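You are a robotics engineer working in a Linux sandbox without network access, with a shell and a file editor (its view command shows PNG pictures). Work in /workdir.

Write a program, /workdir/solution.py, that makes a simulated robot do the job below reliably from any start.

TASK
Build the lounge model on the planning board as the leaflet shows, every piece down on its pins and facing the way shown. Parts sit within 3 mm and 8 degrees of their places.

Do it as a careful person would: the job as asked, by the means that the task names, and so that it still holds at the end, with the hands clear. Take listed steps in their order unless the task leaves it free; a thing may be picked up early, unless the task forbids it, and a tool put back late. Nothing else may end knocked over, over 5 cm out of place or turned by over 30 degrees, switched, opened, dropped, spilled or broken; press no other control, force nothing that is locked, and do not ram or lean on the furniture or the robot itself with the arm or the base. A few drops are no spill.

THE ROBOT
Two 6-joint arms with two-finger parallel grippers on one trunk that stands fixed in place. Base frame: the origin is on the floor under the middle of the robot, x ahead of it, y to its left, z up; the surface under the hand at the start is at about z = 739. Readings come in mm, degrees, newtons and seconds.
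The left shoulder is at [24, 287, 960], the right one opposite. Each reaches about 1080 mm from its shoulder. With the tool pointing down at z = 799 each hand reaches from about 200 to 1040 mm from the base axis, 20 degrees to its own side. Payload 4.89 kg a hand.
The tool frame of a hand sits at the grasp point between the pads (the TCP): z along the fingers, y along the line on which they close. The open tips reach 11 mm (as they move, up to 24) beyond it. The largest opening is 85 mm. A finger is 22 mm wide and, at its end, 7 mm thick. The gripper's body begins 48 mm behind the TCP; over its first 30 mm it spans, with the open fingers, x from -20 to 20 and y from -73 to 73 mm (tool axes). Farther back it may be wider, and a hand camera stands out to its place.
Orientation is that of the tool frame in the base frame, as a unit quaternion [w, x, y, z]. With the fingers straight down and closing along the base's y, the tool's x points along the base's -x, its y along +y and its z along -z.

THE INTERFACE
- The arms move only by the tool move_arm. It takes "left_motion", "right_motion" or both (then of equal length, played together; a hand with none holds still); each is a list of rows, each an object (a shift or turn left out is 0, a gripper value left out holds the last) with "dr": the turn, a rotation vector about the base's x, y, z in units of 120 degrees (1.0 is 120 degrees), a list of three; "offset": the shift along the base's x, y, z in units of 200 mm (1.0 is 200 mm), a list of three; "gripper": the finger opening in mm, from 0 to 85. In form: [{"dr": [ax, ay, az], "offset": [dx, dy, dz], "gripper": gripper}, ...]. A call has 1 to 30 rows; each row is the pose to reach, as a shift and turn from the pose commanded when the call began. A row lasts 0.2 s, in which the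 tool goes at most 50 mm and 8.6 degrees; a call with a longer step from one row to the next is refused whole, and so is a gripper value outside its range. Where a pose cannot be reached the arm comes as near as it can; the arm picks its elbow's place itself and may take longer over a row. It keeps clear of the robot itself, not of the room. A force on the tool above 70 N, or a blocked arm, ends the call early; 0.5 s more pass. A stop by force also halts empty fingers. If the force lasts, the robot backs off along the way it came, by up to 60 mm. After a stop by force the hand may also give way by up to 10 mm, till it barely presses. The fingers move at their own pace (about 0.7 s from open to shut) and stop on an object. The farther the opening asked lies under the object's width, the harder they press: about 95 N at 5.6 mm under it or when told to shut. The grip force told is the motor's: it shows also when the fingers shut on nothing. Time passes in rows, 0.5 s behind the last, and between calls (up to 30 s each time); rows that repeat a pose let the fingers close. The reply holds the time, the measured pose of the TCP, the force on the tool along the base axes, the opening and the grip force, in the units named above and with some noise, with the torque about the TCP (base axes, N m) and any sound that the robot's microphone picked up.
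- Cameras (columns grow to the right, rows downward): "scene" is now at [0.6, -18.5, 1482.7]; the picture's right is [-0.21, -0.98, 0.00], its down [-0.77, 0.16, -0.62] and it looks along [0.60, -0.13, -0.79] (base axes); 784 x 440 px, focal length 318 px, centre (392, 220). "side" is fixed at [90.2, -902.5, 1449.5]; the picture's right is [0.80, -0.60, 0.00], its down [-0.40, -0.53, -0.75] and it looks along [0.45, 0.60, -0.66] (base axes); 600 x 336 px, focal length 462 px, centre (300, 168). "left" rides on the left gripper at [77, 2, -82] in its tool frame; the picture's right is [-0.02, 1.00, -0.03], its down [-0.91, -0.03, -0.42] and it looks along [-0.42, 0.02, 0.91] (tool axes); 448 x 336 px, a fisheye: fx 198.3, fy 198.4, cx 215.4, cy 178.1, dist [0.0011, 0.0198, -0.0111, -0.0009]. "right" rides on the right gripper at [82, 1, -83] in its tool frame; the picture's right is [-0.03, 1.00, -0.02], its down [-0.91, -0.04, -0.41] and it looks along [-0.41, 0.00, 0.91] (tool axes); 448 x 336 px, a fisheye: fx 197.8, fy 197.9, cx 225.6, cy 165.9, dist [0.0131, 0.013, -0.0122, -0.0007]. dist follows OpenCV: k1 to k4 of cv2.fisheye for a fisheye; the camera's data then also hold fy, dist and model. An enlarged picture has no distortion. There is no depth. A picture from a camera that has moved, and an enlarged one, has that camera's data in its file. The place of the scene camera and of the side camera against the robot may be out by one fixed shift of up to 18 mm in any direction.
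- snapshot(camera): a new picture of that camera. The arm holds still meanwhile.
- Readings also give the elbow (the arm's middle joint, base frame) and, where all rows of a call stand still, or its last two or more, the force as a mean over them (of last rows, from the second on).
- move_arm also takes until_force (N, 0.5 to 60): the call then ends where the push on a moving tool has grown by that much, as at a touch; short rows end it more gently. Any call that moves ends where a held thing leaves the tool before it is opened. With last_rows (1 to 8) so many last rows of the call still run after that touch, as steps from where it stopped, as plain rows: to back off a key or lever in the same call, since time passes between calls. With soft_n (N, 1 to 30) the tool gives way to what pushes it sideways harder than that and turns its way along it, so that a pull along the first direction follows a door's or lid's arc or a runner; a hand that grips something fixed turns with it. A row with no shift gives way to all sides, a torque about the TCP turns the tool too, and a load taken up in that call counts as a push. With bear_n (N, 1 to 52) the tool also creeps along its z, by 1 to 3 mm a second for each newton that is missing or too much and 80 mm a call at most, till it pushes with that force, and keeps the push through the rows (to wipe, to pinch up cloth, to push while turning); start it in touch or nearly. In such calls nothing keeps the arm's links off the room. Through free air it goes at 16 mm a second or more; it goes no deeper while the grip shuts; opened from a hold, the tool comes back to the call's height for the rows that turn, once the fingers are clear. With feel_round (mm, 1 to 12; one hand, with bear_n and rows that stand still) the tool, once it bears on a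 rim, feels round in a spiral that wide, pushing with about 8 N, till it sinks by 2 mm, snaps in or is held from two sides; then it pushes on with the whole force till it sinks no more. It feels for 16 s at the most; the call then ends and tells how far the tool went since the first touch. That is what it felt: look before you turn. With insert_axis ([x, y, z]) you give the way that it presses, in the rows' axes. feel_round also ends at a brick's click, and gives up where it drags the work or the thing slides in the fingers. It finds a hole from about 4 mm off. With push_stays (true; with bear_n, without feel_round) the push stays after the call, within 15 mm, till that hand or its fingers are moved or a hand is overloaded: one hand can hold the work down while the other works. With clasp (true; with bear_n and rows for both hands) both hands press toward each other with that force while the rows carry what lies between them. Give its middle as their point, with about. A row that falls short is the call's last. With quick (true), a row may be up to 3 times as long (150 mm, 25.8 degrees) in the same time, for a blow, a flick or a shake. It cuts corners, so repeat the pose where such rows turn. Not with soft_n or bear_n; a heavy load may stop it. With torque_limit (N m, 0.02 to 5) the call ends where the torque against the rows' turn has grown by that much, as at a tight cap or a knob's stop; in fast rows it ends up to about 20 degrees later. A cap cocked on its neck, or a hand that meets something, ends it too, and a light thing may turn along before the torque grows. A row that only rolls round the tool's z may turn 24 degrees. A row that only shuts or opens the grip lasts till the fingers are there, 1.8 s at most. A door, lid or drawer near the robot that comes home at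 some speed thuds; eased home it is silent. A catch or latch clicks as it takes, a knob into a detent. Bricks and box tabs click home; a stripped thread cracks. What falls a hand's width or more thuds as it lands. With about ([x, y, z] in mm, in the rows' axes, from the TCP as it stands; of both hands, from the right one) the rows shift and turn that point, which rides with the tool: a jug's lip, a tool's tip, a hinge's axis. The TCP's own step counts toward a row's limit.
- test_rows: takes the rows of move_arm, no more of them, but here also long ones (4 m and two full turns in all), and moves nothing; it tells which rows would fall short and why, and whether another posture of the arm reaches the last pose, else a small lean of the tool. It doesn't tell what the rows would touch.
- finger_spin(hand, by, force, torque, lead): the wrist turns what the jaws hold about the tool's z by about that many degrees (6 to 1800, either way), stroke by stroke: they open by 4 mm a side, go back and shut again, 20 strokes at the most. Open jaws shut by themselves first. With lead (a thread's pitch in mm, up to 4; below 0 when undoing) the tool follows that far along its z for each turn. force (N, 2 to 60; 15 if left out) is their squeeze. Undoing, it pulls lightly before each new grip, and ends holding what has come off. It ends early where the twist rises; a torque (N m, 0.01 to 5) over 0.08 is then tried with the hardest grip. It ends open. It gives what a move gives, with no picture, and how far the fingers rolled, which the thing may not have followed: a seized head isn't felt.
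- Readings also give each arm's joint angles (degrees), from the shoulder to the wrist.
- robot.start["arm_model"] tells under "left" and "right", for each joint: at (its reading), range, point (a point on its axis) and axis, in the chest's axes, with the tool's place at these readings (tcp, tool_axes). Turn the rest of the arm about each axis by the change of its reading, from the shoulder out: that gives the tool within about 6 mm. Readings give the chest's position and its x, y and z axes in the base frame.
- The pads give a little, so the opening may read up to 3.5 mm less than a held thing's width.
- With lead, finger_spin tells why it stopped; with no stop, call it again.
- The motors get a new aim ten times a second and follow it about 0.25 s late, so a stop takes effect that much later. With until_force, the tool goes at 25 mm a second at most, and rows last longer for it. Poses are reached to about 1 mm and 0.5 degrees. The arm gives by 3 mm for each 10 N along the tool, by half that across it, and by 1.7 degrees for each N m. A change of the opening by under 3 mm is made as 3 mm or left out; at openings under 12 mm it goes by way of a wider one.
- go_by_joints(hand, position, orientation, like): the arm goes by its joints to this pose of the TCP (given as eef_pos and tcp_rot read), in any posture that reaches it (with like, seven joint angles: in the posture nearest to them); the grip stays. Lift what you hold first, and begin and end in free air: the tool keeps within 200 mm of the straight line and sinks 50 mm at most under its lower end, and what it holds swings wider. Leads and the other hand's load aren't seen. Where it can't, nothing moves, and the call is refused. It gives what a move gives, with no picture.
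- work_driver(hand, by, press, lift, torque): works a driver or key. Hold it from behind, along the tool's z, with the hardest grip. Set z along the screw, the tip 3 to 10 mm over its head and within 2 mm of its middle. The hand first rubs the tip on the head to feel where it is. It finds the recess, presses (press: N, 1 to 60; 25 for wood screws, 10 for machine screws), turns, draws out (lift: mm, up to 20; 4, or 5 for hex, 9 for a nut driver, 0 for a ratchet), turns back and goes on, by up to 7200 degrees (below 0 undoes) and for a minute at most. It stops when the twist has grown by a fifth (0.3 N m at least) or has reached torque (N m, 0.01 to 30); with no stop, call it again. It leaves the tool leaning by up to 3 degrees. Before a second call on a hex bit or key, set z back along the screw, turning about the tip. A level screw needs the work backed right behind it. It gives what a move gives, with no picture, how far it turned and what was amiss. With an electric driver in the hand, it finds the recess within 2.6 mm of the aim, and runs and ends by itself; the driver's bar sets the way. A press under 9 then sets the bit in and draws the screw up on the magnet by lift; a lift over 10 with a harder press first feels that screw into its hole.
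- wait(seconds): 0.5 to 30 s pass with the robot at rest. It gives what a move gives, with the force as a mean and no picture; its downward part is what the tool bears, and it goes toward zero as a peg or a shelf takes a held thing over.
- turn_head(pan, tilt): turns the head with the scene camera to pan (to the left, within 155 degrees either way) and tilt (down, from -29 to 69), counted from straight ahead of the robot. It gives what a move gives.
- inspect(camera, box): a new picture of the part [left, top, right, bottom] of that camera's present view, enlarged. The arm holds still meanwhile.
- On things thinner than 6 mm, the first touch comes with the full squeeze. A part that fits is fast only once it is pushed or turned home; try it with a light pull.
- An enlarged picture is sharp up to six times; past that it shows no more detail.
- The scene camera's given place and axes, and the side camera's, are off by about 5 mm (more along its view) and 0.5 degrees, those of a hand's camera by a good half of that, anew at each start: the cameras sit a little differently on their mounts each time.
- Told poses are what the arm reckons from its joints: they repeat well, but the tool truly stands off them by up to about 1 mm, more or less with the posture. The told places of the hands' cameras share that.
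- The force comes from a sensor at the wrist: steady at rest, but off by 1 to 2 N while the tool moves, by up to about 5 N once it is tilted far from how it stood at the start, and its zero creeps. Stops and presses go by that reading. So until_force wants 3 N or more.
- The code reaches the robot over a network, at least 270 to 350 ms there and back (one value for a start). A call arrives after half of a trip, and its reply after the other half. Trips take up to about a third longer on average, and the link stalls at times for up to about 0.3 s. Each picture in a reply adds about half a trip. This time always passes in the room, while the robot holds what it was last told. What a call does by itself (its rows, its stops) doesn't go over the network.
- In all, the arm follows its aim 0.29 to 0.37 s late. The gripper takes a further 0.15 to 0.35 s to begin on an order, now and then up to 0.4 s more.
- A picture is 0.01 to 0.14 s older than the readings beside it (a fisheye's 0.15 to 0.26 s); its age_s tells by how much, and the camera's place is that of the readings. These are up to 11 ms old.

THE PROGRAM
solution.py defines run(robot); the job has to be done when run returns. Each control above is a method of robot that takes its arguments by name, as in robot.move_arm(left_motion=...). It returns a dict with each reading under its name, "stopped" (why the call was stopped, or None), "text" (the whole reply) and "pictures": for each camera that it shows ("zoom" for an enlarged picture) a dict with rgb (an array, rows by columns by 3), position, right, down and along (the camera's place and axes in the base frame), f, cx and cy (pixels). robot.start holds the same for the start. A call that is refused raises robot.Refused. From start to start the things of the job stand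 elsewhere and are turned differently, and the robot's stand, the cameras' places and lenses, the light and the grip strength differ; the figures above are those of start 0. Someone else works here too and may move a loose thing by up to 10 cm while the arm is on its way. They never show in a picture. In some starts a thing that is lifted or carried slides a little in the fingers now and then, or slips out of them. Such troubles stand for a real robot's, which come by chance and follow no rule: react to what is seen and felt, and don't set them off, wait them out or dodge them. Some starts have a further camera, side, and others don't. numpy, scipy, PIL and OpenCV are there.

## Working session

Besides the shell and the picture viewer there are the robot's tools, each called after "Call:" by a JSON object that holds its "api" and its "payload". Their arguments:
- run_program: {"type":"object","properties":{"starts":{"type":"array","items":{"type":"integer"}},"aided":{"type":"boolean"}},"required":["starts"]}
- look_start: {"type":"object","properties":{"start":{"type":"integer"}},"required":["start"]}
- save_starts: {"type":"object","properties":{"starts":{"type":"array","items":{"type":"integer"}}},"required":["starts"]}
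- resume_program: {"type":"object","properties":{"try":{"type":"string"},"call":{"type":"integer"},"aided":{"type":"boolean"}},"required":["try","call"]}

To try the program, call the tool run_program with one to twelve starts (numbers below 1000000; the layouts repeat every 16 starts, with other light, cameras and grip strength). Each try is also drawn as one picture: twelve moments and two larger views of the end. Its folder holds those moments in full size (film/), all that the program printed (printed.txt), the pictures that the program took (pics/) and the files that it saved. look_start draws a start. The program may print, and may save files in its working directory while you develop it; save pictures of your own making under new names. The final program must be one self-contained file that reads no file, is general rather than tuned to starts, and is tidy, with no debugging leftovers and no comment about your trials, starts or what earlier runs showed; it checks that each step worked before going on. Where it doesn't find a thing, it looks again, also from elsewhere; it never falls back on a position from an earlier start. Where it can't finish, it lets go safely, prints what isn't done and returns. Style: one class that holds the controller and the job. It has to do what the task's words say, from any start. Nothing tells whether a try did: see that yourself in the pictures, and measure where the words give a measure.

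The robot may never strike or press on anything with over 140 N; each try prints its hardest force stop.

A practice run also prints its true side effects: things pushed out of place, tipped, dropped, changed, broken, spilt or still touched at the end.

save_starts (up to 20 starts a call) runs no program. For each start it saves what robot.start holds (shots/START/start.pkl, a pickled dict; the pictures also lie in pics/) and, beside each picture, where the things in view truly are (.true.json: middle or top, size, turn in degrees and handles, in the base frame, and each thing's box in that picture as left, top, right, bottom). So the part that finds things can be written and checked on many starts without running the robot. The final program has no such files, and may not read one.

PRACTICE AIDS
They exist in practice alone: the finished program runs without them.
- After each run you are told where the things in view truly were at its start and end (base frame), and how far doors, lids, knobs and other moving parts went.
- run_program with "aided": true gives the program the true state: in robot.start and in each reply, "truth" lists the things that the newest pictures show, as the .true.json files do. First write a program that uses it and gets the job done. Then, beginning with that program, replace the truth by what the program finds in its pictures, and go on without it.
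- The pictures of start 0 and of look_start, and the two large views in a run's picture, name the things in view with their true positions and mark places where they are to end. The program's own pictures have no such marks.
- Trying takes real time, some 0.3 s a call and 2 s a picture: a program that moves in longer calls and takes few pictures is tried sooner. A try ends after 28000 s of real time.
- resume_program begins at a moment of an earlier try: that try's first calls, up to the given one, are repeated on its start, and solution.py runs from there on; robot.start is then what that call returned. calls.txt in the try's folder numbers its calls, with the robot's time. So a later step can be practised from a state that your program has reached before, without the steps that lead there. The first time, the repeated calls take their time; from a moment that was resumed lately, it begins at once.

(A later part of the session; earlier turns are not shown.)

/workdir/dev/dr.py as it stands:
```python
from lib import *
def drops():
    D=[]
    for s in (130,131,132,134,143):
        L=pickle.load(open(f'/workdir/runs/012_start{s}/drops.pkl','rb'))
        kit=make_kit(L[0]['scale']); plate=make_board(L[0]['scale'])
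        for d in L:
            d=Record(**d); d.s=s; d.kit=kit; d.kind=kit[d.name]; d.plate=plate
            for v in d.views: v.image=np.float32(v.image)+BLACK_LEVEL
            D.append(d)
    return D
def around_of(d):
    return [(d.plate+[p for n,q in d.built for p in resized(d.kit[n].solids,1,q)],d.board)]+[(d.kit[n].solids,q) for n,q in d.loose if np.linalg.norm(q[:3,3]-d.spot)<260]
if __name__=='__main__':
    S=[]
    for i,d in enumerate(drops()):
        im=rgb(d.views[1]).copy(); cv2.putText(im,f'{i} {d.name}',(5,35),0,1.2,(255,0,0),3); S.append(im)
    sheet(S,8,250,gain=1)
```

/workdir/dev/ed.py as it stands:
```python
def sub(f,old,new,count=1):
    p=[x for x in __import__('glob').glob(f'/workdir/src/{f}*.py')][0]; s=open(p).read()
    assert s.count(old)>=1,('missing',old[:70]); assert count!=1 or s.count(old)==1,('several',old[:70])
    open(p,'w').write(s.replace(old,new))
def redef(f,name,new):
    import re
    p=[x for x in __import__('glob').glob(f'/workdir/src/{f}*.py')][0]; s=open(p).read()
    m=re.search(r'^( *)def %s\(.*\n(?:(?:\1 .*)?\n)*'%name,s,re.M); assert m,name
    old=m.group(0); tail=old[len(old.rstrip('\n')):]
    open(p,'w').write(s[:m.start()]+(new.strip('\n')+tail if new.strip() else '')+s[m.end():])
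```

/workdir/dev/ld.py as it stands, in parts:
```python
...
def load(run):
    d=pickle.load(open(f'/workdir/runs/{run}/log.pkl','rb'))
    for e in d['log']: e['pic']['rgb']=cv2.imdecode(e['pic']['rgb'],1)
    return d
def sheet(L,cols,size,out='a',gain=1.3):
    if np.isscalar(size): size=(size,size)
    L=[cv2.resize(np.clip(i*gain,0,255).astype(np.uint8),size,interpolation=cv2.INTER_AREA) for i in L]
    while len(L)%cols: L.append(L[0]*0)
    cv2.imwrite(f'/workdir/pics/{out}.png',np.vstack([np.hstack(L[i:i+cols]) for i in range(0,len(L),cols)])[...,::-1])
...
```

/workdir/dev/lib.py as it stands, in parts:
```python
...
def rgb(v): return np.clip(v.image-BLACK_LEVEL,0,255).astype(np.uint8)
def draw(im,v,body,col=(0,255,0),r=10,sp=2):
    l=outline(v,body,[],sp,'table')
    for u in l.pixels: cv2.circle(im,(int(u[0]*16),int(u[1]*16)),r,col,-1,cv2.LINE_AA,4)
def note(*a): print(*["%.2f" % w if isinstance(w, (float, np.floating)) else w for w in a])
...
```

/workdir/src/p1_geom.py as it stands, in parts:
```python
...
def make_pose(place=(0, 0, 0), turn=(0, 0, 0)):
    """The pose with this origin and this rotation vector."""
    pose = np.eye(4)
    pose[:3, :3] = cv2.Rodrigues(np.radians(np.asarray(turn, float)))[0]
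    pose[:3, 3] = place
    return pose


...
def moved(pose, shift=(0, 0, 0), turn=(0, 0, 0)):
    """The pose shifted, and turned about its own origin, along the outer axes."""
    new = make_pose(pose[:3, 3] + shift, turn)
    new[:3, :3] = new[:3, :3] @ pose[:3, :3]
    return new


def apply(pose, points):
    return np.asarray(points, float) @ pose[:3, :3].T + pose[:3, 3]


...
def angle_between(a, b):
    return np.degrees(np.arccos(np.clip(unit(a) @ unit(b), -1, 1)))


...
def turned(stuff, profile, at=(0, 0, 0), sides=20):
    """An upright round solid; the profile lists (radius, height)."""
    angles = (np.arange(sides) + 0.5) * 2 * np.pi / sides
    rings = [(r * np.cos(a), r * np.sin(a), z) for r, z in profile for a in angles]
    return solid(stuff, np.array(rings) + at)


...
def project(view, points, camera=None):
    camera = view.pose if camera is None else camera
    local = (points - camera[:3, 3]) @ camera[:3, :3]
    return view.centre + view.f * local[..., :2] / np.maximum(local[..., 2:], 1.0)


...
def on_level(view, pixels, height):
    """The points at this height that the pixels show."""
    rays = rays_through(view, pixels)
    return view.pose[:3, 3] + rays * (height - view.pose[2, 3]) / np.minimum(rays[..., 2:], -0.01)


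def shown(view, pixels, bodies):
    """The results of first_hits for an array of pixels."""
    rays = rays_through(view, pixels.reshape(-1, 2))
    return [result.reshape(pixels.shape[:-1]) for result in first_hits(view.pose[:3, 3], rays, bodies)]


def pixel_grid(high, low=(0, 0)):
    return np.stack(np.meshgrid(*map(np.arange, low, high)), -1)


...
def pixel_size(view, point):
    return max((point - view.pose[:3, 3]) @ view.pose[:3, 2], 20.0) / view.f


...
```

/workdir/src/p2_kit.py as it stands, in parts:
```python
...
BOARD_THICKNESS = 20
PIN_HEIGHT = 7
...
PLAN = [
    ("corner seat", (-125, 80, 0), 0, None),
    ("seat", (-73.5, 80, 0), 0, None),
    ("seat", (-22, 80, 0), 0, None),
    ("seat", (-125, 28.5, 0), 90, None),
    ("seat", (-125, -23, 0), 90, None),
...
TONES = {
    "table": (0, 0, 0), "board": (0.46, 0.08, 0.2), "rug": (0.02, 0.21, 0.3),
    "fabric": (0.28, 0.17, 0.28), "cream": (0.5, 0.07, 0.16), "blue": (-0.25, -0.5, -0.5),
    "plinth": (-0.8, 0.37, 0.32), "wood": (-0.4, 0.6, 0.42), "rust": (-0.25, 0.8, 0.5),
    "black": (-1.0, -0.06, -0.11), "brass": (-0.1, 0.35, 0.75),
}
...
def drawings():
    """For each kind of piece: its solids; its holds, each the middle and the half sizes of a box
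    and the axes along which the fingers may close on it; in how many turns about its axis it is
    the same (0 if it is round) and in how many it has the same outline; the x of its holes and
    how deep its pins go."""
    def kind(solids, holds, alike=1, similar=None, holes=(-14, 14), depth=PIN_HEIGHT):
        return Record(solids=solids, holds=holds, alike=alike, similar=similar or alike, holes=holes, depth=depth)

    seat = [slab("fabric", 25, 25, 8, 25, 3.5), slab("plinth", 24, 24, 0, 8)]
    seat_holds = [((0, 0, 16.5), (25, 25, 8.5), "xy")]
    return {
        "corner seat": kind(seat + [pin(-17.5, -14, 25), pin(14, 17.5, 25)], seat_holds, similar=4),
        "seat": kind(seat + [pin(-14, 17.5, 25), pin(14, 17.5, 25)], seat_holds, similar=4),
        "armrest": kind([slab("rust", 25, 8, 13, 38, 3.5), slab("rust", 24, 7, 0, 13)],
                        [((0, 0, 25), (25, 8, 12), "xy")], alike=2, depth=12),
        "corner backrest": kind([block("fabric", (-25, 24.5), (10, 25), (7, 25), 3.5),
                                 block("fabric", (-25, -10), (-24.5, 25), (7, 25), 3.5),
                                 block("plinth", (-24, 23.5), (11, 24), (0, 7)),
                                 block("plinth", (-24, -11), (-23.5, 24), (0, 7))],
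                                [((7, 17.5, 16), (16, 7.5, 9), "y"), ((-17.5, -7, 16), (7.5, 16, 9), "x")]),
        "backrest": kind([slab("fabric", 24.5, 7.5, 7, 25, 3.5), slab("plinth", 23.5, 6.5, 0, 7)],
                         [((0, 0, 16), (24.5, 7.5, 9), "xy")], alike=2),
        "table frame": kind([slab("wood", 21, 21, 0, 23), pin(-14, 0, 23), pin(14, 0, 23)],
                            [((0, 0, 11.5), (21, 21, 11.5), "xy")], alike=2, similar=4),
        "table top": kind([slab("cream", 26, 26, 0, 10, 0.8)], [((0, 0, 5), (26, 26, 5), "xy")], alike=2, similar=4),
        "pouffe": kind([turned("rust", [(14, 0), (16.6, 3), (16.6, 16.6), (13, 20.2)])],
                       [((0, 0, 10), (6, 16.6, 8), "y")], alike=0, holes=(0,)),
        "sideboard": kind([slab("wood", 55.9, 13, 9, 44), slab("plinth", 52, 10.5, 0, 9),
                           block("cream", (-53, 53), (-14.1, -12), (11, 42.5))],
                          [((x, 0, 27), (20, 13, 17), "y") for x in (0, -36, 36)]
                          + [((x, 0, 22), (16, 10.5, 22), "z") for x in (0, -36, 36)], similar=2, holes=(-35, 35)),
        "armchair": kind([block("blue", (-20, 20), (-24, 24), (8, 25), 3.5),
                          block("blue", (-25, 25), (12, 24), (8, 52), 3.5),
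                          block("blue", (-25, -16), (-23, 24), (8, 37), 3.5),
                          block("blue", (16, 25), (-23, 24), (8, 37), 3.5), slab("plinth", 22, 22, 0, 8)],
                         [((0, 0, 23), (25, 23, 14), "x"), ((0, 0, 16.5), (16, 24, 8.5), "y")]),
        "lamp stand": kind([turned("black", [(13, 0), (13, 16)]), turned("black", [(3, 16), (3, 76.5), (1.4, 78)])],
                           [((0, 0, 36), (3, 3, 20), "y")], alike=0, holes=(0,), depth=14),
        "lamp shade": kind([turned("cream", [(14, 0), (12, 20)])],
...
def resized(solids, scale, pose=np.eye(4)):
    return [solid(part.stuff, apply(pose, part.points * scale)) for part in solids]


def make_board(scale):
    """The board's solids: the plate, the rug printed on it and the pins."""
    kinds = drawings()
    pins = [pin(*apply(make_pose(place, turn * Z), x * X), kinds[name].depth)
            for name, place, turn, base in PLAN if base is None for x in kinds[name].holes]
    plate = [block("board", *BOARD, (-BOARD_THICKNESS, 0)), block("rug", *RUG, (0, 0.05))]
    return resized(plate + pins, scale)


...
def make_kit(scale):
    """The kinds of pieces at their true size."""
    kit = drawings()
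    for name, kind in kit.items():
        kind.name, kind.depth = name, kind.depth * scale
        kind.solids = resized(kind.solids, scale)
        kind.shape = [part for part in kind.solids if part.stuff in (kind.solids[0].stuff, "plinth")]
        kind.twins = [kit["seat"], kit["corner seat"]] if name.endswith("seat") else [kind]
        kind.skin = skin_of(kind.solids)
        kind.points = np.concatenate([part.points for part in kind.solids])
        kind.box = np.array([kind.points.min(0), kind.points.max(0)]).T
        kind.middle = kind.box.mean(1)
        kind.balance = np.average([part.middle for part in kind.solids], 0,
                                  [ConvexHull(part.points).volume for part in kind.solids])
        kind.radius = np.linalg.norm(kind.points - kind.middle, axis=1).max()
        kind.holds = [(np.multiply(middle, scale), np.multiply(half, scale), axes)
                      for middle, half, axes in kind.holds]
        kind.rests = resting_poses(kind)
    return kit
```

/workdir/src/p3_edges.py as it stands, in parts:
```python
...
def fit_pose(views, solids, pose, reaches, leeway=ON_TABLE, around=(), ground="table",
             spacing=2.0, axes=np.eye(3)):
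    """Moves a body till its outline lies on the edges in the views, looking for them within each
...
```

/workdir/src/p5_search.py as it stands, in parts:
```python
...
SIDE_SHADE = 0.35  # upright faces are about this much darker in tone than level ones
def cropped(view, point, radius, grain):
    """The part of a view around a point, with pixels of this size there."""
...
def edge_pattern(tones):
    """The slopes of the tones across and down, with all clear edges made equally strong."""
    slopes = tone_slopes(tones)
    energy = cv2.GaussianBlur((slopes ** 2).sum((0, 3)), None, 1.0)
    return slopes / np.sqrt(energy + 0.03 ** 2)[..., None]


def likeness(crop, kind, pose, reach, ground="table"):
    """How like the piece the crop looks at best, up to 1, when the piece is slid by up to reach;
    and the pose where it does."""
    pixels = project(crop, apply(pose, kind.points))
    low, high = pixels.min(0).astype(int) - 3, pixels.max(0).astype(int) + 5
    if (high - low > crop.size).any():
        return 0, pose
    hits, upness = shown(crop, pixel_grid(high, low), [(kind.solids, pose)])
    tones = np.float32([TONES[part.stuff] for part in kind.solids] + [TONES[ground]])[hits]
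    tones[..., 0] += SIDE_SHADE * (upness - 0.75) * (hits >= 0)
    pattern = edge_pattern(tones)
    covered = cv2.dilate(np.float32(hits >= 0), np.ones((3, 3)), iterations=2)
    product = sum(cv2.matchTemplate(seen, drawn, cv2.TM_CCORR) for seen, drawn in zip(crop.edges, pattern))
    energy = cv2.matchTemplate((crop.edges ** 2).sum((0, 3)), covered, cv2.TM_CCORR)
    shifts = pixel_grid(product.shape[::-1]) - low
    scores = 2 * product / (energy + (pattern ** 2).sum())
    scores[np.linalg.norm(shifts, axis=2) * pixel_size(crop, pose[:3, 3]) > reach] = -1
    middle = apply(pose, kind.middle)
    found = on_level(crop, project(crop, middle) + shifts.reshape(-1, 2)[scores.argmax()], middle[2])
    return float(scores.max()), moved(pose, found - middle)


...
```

View /workdir/pics/a.png

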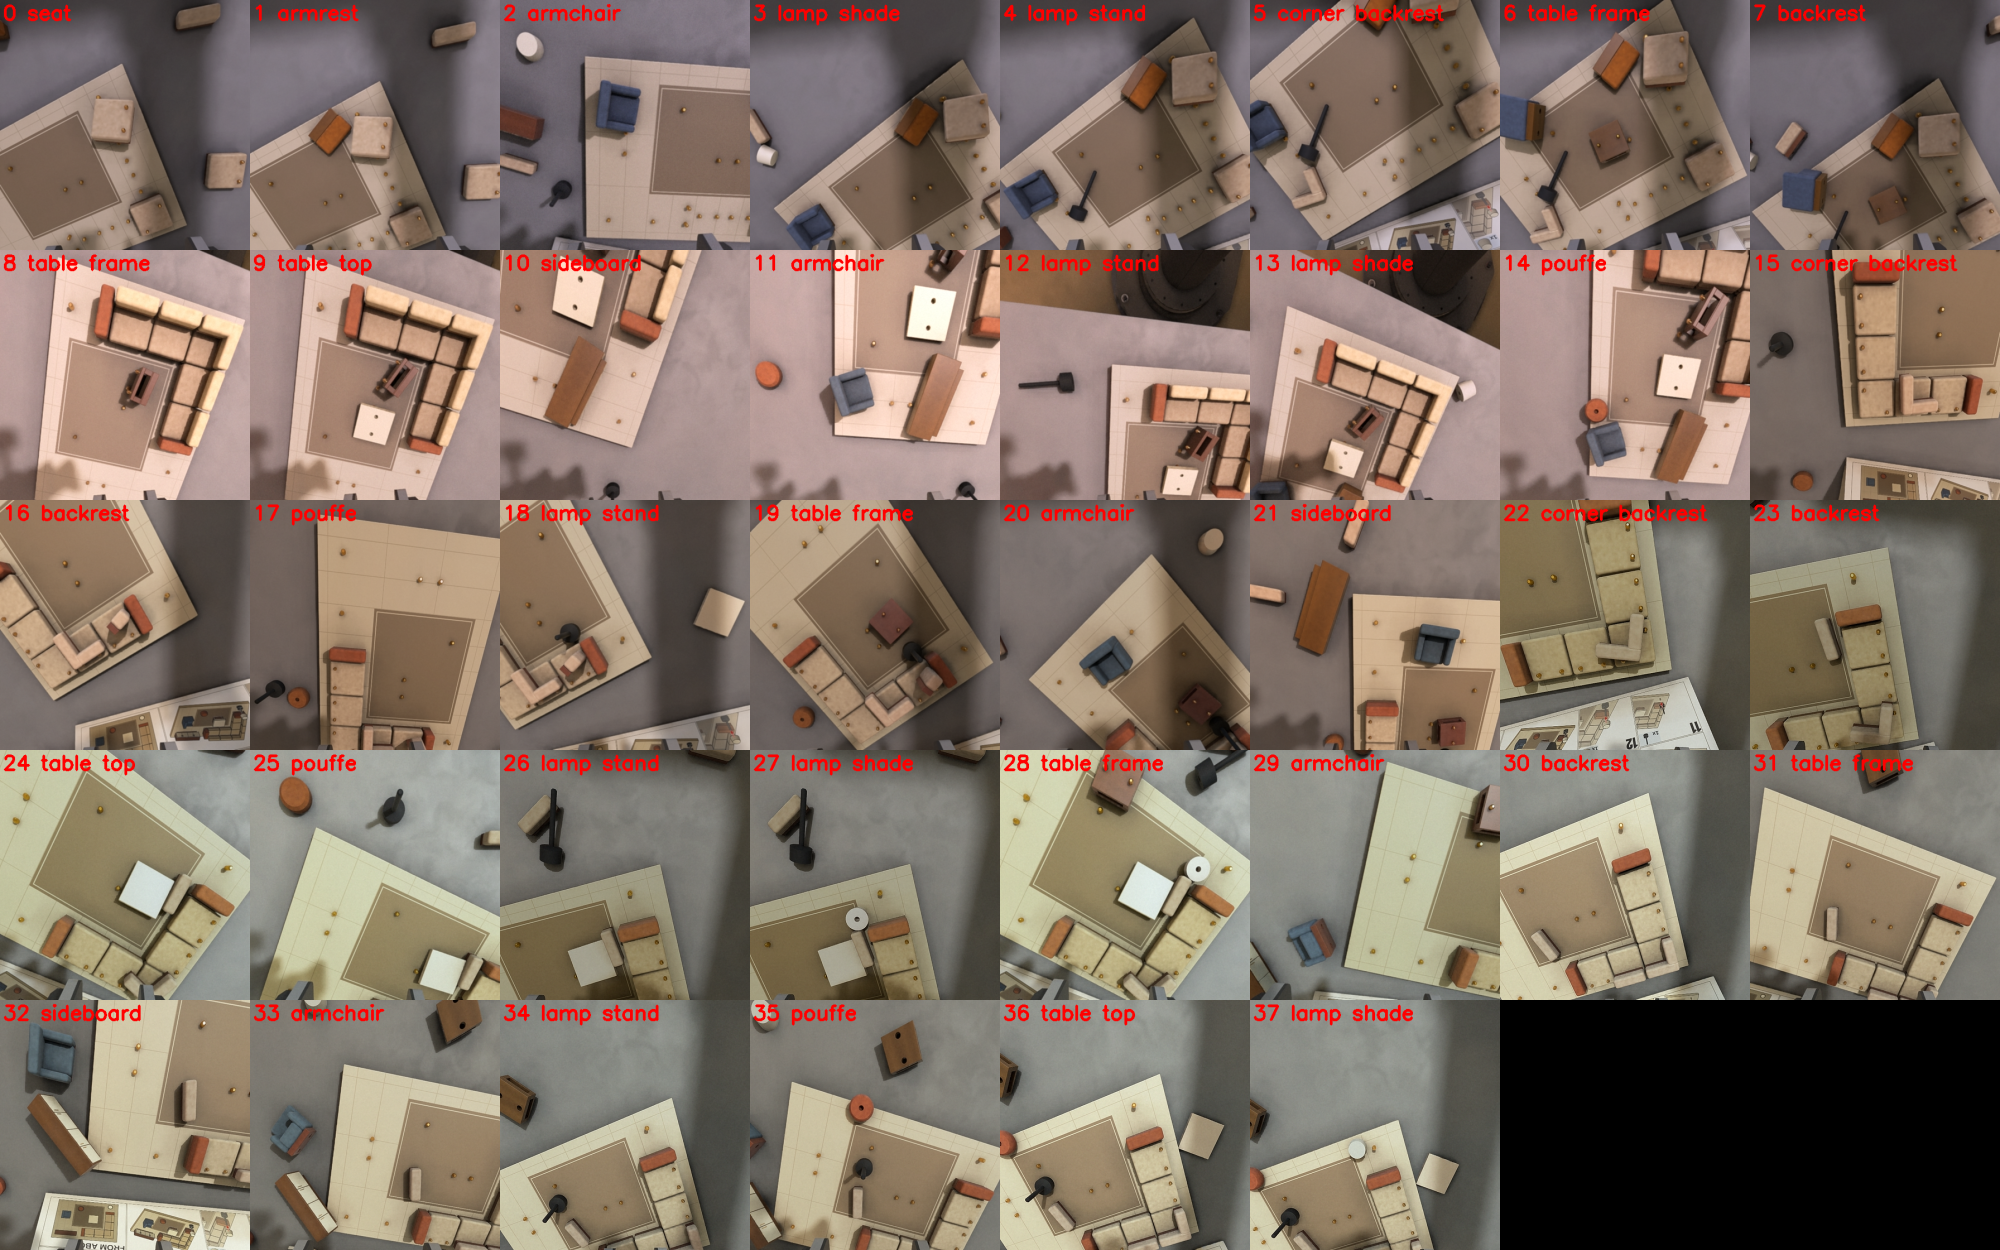

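```bash
cd /workdir/dev && python3 - <<'E'
from ed import *
sub('p2','''the same outline; the x of its holes and
    how deep its pins go."""
    def kind(solids, holds, alike=1, similar=None, holes=(-14, 14), depth=PIN_HEIGHT):
        return Record(solids=solids, holds=holds, alike=alike, similar=similar or alike, holes=holes, depth=depth)
''','''the same outline; the holes in its foot
    and how deep the pins go into them."""
    def kind(solids, holds, alike=1, similar=None, holes=((-14, 0), (14, 0)), depth=PIN_HEIGHT):
        holes = [(x, y, 0) for x, y in holes] if alike else [(0, 0, 0)]
        mouths = [turned("hole", [(3.6, -0.05), (3.6, 0.5)], hole, 10) for hole in holes]
        return Record(solids=solids + mouths, holds=holds, alike=alike, similar=similar or alike,
                      holes=holes, depth=depth)
''')
sub('p2','((-17.5, -7, 16), (7.5, 16, 9), "x")]),','((-17.5, -7, 16), (7.5, 16, 9), "x")],\n                                holes=((-17.5, -14), (14, 17.5))),')
sub('p2',', holes=(0,)','',3)
sub('p2',' similar=2, holes=(-35, 35)),','\n                          similar=2, holes=((-35, 0), (35, 0))),')
sub('p2','turn * Z), x * X), kinds[name].depth)\n            for name, place, turn, base in PLAN if base is None for x in','turn * Z), hole), kinds[name].depth)\n            for name, place, turn, base in PLAN if base is None for hole in')
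sub('p2','"brass": (-0.1, 0.35, 0.75),','"brass": (-0.1, 0.35, 0.75), "hole": (-1.3, 0.4, 0.35),')
redef('p5','likeness','''
def painted(view, pixels, bodies, ground):
    """The pattern of edges that the bodies make in these pixels, and which solids show there."""
    hits, upness = shown(view, pixels, bodies)
    tones = np.float32([TONES[part.stuff] for solids, _ in bodies for part in solids] + [TONES[ground]])[hits]
    tones[..., 0] += SIDE_SHADE * (upness - 0.75) * (hits >= 0)
    return edge_pattern(tones), hits


def likeness(crop, kind, pose, reach, ground="table", around=()):
    """How like the piece the crop looks at best, up to 1, when the piece is slid by up to reach;
    and the pose where it does."""
    pixels = project(crop, apply(pose, kind.points))
    low, high = pixels.min(0).astype(int) - 3, pixels.max(0).astype(int) + 5
    if (high - low > crop.size).any():
        return 0, pose
    pattern, hits = painted(crop, pixel_grid(high, low), [(kind.solids, pose), *around], ground)
    covered = cv2.dilate(np.float32((hits >= 0) & (hits < len(kind.solids))), np.ones((3, 3)), iterations=2)
    pattern *= covered[..., None]
    product = sum(cv2.matchTemplate(seen, drawn, cv2.TM_CCORR) for seen, drawn in zip(crop.edges, pattern))
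    energy = cv2.matchTemplate((crop.edges ** 2).sum((0, 3)), covered, cv2.TM_CCORR)
    shifts = pixel_grid(product.shape[::-1]) - low
    scores = 2 * product / (energy + (pattern ** 2).sum() + 1)
    scores[np.linalg.norm(shifts, axis=2) * pixel_size(crop, pose[:3, 3]) > reach] = -1
    middle = apply(pose, kind.middle)
    found = on_level(crop, project(crop, middle) + shifts.reshape(-1, 2)[scores.argmax()], middle[2])
    return float(scores.max()), moved(pose, found - middle)
''')
redef('p5','guesses','''
def guesses(view, kind, point, level, reach, rests, ground="table", known=()):
    """The likeliest poses, with their likeness, of a piece that rests on that level near the point.
    The edges of known bodies are left out of account."""
    crop = cropped(view, point, 1.3 * kind.radius + reach + 8, np.clip(kind.radius / 20, 1.4, 2.2))
    if known:
        pattern, _ = painted(crop, pixel_grid(crop.size), known, "table")
        crop.edges *= 1 - np.minimum(np.linalg.norm(pattern, axis=(0, 3)), 1)[..., None]
    found = []
    for rest in rests:
        upright = abs(rest[2, 2]) > 0.99
        for turn in np.arange(0, 360 / (kind.similar or 360) if upright else 360, 10 if kind.radius > 50 else 15):
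            pose = make_pose((0, 0, level), turn * Z) @ rest
            middle = apply(pose, kind.middle)
            pose = moved(pose, on_level(view, project(view, point), middle[2]) - middle)
            found.append(likeness(crop, kind, pose, reach, ground))
    return sorted(found, key=lambda guess: -guess[0])
''')
open('/workdir/src/p5_search.py','a').write('''def intrudes(kind, pose, around, table):
    """Whether a piece in this pose would reach well into the table or into other bodies."""
    core = apply(pose, np.concatenate([part.middle + share * (part.points[::-(-len(part.points) // 24)] - part.middle)
                                       for part in kind.shape for share in (0.3, 0.7)]))
    return core[:, 2].min() < table or any(
        (apply(np.linalg.inv(frame), core) @ part.planes[:, :3].T + part.planes[:, 3]).max(1).min() < 0
        for solids, frame in around for part in solids if part.radius > 10 and part.stuff != "black")


def settle(views, kind, pose, reaches, around, table):
    """Fits a piece to several views, with freedom to shift and turn every way."""
    middle = make_pose(kind.middle)
    fit = fit_pose(views, kind.centred, pose @ middle, reaches, (20, 20, 20, 20, 20, 20 if kind.alike else 0),
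                   around, spacing=2.5, axes=pose[:3, :3])
    pose = fit.pose @ np.linalg.inv(middle)
    crops = [cropped(view, fit.pose[:3, 3], 1.4 * kind.radius + 10, 1.2) for view in views]
    quality = 0.6 * np.mean([likeness(crop, kind, pose, 1.3, around=around)[0] for crop in crops]) + 0.4 * fit.support
    return Record(kind=kind, pose=pose, lead=0.0, quality=quality * min(fit.seen / 0.6, 1) - intrudes(kind, pose, around, table))


def hunt(views, kind, spot, radius, around, table):
    """The best match for a piece that may lie any way up, and on top of things, near the spot."""
    def at_best_height(view, pose):
        middle = apply(pose, kind.middle)
        ray = middle - view.pose[:3, 3]
        poses = [moved(pose, ray / ray[2] * rise) for rise in range(-20, 45, 8)]
        crops = [cropped(other, middle, 1.4 * kind.radius + 55, 2.0) for other in views if other is not view]
        return max(poses, key=lambda pose: sum(likeness(crop, kind, pose, 4, around=around)[0] for crop in crops))

    def turned_over(piece, turn):
        return piece.pose @ make_pose(kind.middle, turn) @ make_pose(-kind.middle)

    found = []
    for view, ground in itertools.product(views, ("table", "board")):
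        for _, pose in guesses(view, kind, spot, table + BOARD_THICKNESS, radius, kind.rests, ground, around)[:3]:
            found.append(settle(views, kind, at_best_height(view, pose), (7, 4, 2), around, table))
    for angles in ((-25, 25), (90, 180, 270), (90, 180, 270), (0,)):
        best = max(found, key=lambda piece: piece.quality)
        note("  hunt", best.quality)
        found += [settle(views, kind, turned_over(best, angle * axis), (6, 3, 1.5), around, table)
                  for axis in np.eye(3) for angle in angles]
    return max(found, key=lambda piece: piece.quality)


''')
sub('p2','''        kind.balance = np''','''        kind.centred = resized(kind.solids, 1, make_pose(-kind.middle))
        kind.balance = np''')
E
tail -c 2600 ../src/p5_search.py | head -5
cat > t10.py <<'E'
from dr import *
import lib
D=drops(); part=int(sys.argv[1]); only=[int(a) for a in sys.argv[2:]]
Q=[]; lib.note=lambda *a: Q.append(round(float(a[1]),2))
for i,d in enumerate(D):
    if (only.index(i) if i in only else i)%2!=part or only and i not in only: continue
    t=time.time(); Q.clear(); p=hunt(d.views,d.kind,d.spot,120,around_of(d),d.table)
    m=apply(p.pose,d.kind.middle)
    print('%2d %-15s q %.2f'%(i,d.name,p.quality),m-[0,0,d.table],'tilt %3.0f'%angle_between(p.pose[:3,2],Z),Q,'%.0fs'%(time.time()-t),flush=True)
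    pickle.dump(p.pose,open(f'/tmp/hunt{i}.pkl','wb'))
E
cat > t11.py <<'E'
from dr import *
D=drops(); S=[]; only=[int(a) for a in sys.argv[1:]]
for i,d in enumerate(D):
    if only and i not in only: continue
    pose=pickle.load(open(f'/tmp/hunt{i}.pkl','rb'))
    for v in (d.views if only else d.views[::2]):
        r=d.kind.radius*1.2+6; c=cropped(v,apply(pose,d.kind.middle),r,r/80); im=rgb(c).copy(); im=np.uint8(np.clip(im*(120/im.mean()),0,255)); draw(im,c,(d.kind.solids,pose),r=8,sp=3)
        cv2.putText(im,str(i),(2,16),0,.6,(255,0,0),2); S.append(im)
sheet(S,12 if not only else 9,160,gain=1)
E
export OMP_NUM_THREADS=1 OPENBLAS_NUM_THREADS=1; (timeout 560 python3 t10.py 0 > /tmp/o1 2>&1 & timeout 560 python3 t10.py 1 > /tmp/o2 2>&1; wait); sort -n /tmp/o1 /tmp/o2
```

```text
e table or into other bodies."""
    core = apply(pose, np.concatenate([part.middle + share * (part.points[::-(-len(part.points) // 24)] - part.middle)
                                       for part in kind.shape for share in (0.3, 0.7)]))
    return core[:, 2].min() < table or any(
        (apply(np.linalg.inv(frame), core) @ part.planes[:, :3].T + part.planes[:, 3]).max(1).min() < 0
 0 seat            q 0.61 [624.22 164.71  44.10] tilt  20 [0.61, 0.61, 0.61, 0.61] 13s
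 1 armrest         q 0.59 [603.21 112.34  26.51] tilt  88 [0.59, 0.59, 0.59, 0.59] 10s
 2 armchair        q 0.74 [667.75 -80.38  44.82] tilt   0 [0.74, 0.74, 0.74, 0.74] 15s
 3 lamp shade      q 0.85 [549.07 -95.37  12.07] tilt  89 [0.85, 0.85, 0.85, 0.85] 5s
 4 lamp stand      q 0.86 [703.31 -17.27  26.95] tilt 100 [0.86, 0.86, 0.86, 0.86] 6s
 5 corner backrest q 0.28 [770.28 -48.74  46.95] tilt  78 [0.28, 0.28, 0.28, 0.28] 13s
 6 table frame     q 0.61 [687.00  72.47  37.09] tilt  12 [0.56, 0.6, 0.61, 0.61] 8s
 7 backrest        q 0.78 [550.77 -22.26   6.80] tilt  91 [0.78, 0.78, 0.78, 0.78] 10s
 8 table frame     q 0.55 [456.42 -126.33  38.93] tilt  90 [0.55, 0.55, 0.55, 0.55] 9s
 9 table top       q 0.76 [512.58 -137.05  27.66] tilt 172 [0.76, 0.76, 0.76, 0.76] 9s
10 sideboard       q 0.51 [609.38 -119.32  30.60] tilt  89 [0.51, 0.51, 0.51, 0.51] 17s
11 armchair        q 0.80 [601.32 -228.01  43.94] tilt   0 [0.8, 0.8, 0.8, 0.8] 15s
12 lamp stand      q 0.77 [371.50 -334.91  12.18] tilt  91 [0.77, 0.77, 0.77, 0.77] 6s
13 lamp shade      q 0.78 [368.89   6.96  13.13] tilt  89 [0.54, 0.59, 0.78, 0.78] 5s
14 pouffe          q 0.82 [559.90 -244.34  29.05] tilt 177 [0.81, 0.81, 0.82, 0.82] 5s
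15 corner backrest q 0.30 [949.06 -13.66  32.05] tilt  98 [0.27, 0.29, 0.29, 0.29] 13s
16 backrest        q 0.45 [941.21  54.69  10.03] tilt 133 [0.44, 0.45, 0.45, 0.45] 10s
17 pouffe          q 0.81 [796.33 -89.06   9.89] tilt 177 [0.81, 0.81, 0.81, 0.81] 5s
18 lamp stand      q 0.33 [919.67 165.05   9.72] tilt 105 [0.33, 0.33, 0.33, 0.33] 6s
19 table frame     q 0.57 [713.10  83.93  30.47] tilt   2 [0.57, 0.57, 0.57, 0.57] 9s
20 armchair        q 0.77 [600.33   2.28  44.62] tilt  12 [0.77, 0.77, 0.77, 0.77] 15s
21 sideboard       q 0.57 [603.68 -151.33  12.43] tilt  91 [0.57, 0.57, 0.57, 0.57] 17s
22 corner backrest q 0.68 [704.67  60.22  62.80] tilt   1 [0.68, 0.68, 0.68, 0.68] 13s
23 backrest        q 0.65 [710.39  77.55  62.67] tilt   0 [0.64, 0.64, 0.64, 0.65] 10s
24 table top       q 0.79 [601.96  -1.53  32.60] tilt  10 [0.79, 0.79, 0.79, 0.79] 9s
25 pouffe          q 0.12 [525.86 -154.99  94.48] tilt  77 [0.08, 0.09, 0.11, 0.12] 5s
26 lamp stand      q 0.78 [416.08  13.71  24.58] tilt  75 [0.78, 0.78, 0.78, 0.78] 6s
27 lamp shade      q 0.83 [545.16  42.62  33.80] tilt 179 [0.82, 0.82, 0.83, 0.83] 5s
28 table frame     q -0.39 [717.86 -74.80  30.06] tilt  89 [-0.39, -0.39, -0.39, -0.39] 8s
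29 armchair        q 0.70 [719.24 -304.86  26.83] tilt  90 [0.69, 0.7, 0.7, 0.7] 15s
30 backrest        q 0.82 [784.73 -99.99  31.29] tilt   0 [0.81, 0.82, 0.82, 0.82] 9s
31 table frame     q -0.61 [696.66 -105.07   9.88] tilt  93 [-0.61, -0.61, -0.61, -0.61] 8s
32 sideboard       q 0.77 [843.31 -249.26  30.29] tilt  17 [0.36, 0.51, 0.77, 0.77] 17s
33 armchair        q 0.66 [742.96 -283.97  21.91] tilt  90 [0.66, 0.66, 0.66, 0.66] 15s
34 lamp stand      q 0.89 [730.10 -106.74  54.91] tilt   0 [0.89, 0.89, 0.89, 0.89] 6s
35 pouffe          q 0.85 [661.53 -127.20  27.82] tilt 178 [0.85, 0.85, 0.85, 0.85] 5s
36 table top       q 0.83 [750.61 130.23   6.95] tilt  10 [0.83, 0.83, 0.83, 0.83] 8s
37 lamp shade      q 0.70 [673.69  31.78  27.79] tilt   0 [0.69, 0.7, 0.7, 0.7] 5s
```

```bash
cd /workdir && wc -l src/*.py dev/*.py && ls runs | tail -30
```

```text
   195 src/p1_geom.py
   153 src/p2_kit.py
   141 src/p3_edges.py
   148 src/p4_board.py
   194 src/p5_search.py
   151 src/p6_arm.py
   116 src/p7_plan.py
   478 src/p8_job.py
    84 dev/base.py
     9 dev/build.py
    35 dev/cal0.py
    54 dev/devtail.py
    18 dev/dr.py
    10 dev/ed.py
     7 dev/ends.py
    13 dev/ld.py
    35 dev/lib.py
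    17 dev/mkheld.py
    40 dev/probe12.py
    30 dev/probe9.py
    14 dev/q1.py
    19 dev/replay.py
    59 dev/shape.py
    11 dev/t1.py
    10 dev/t10.py
     9 dev/t11.py
    15 dev/t2.py
    23 dev/t3.py
    14 dev/t4.py
     8 dev/t5.py
    16 dev/t6.py
    28 dev/t7.py
    15 dev/t8.py
    20 dev/t9.py
  2189 total
009_start106
009_start107
009_start108
009_start109
009_start110
009_start111
009_start112
009_start117
010_start128
010_start129
010_start133
010_start136
011_start130
011_start131
011_start132
011_start134
011_start135
011_start137
011_start138
011_start139
011_start140
011_start141
011_start142
011_start143
012_start130
012_start131
012_start132
012_start134
012_start137
012_start143
```

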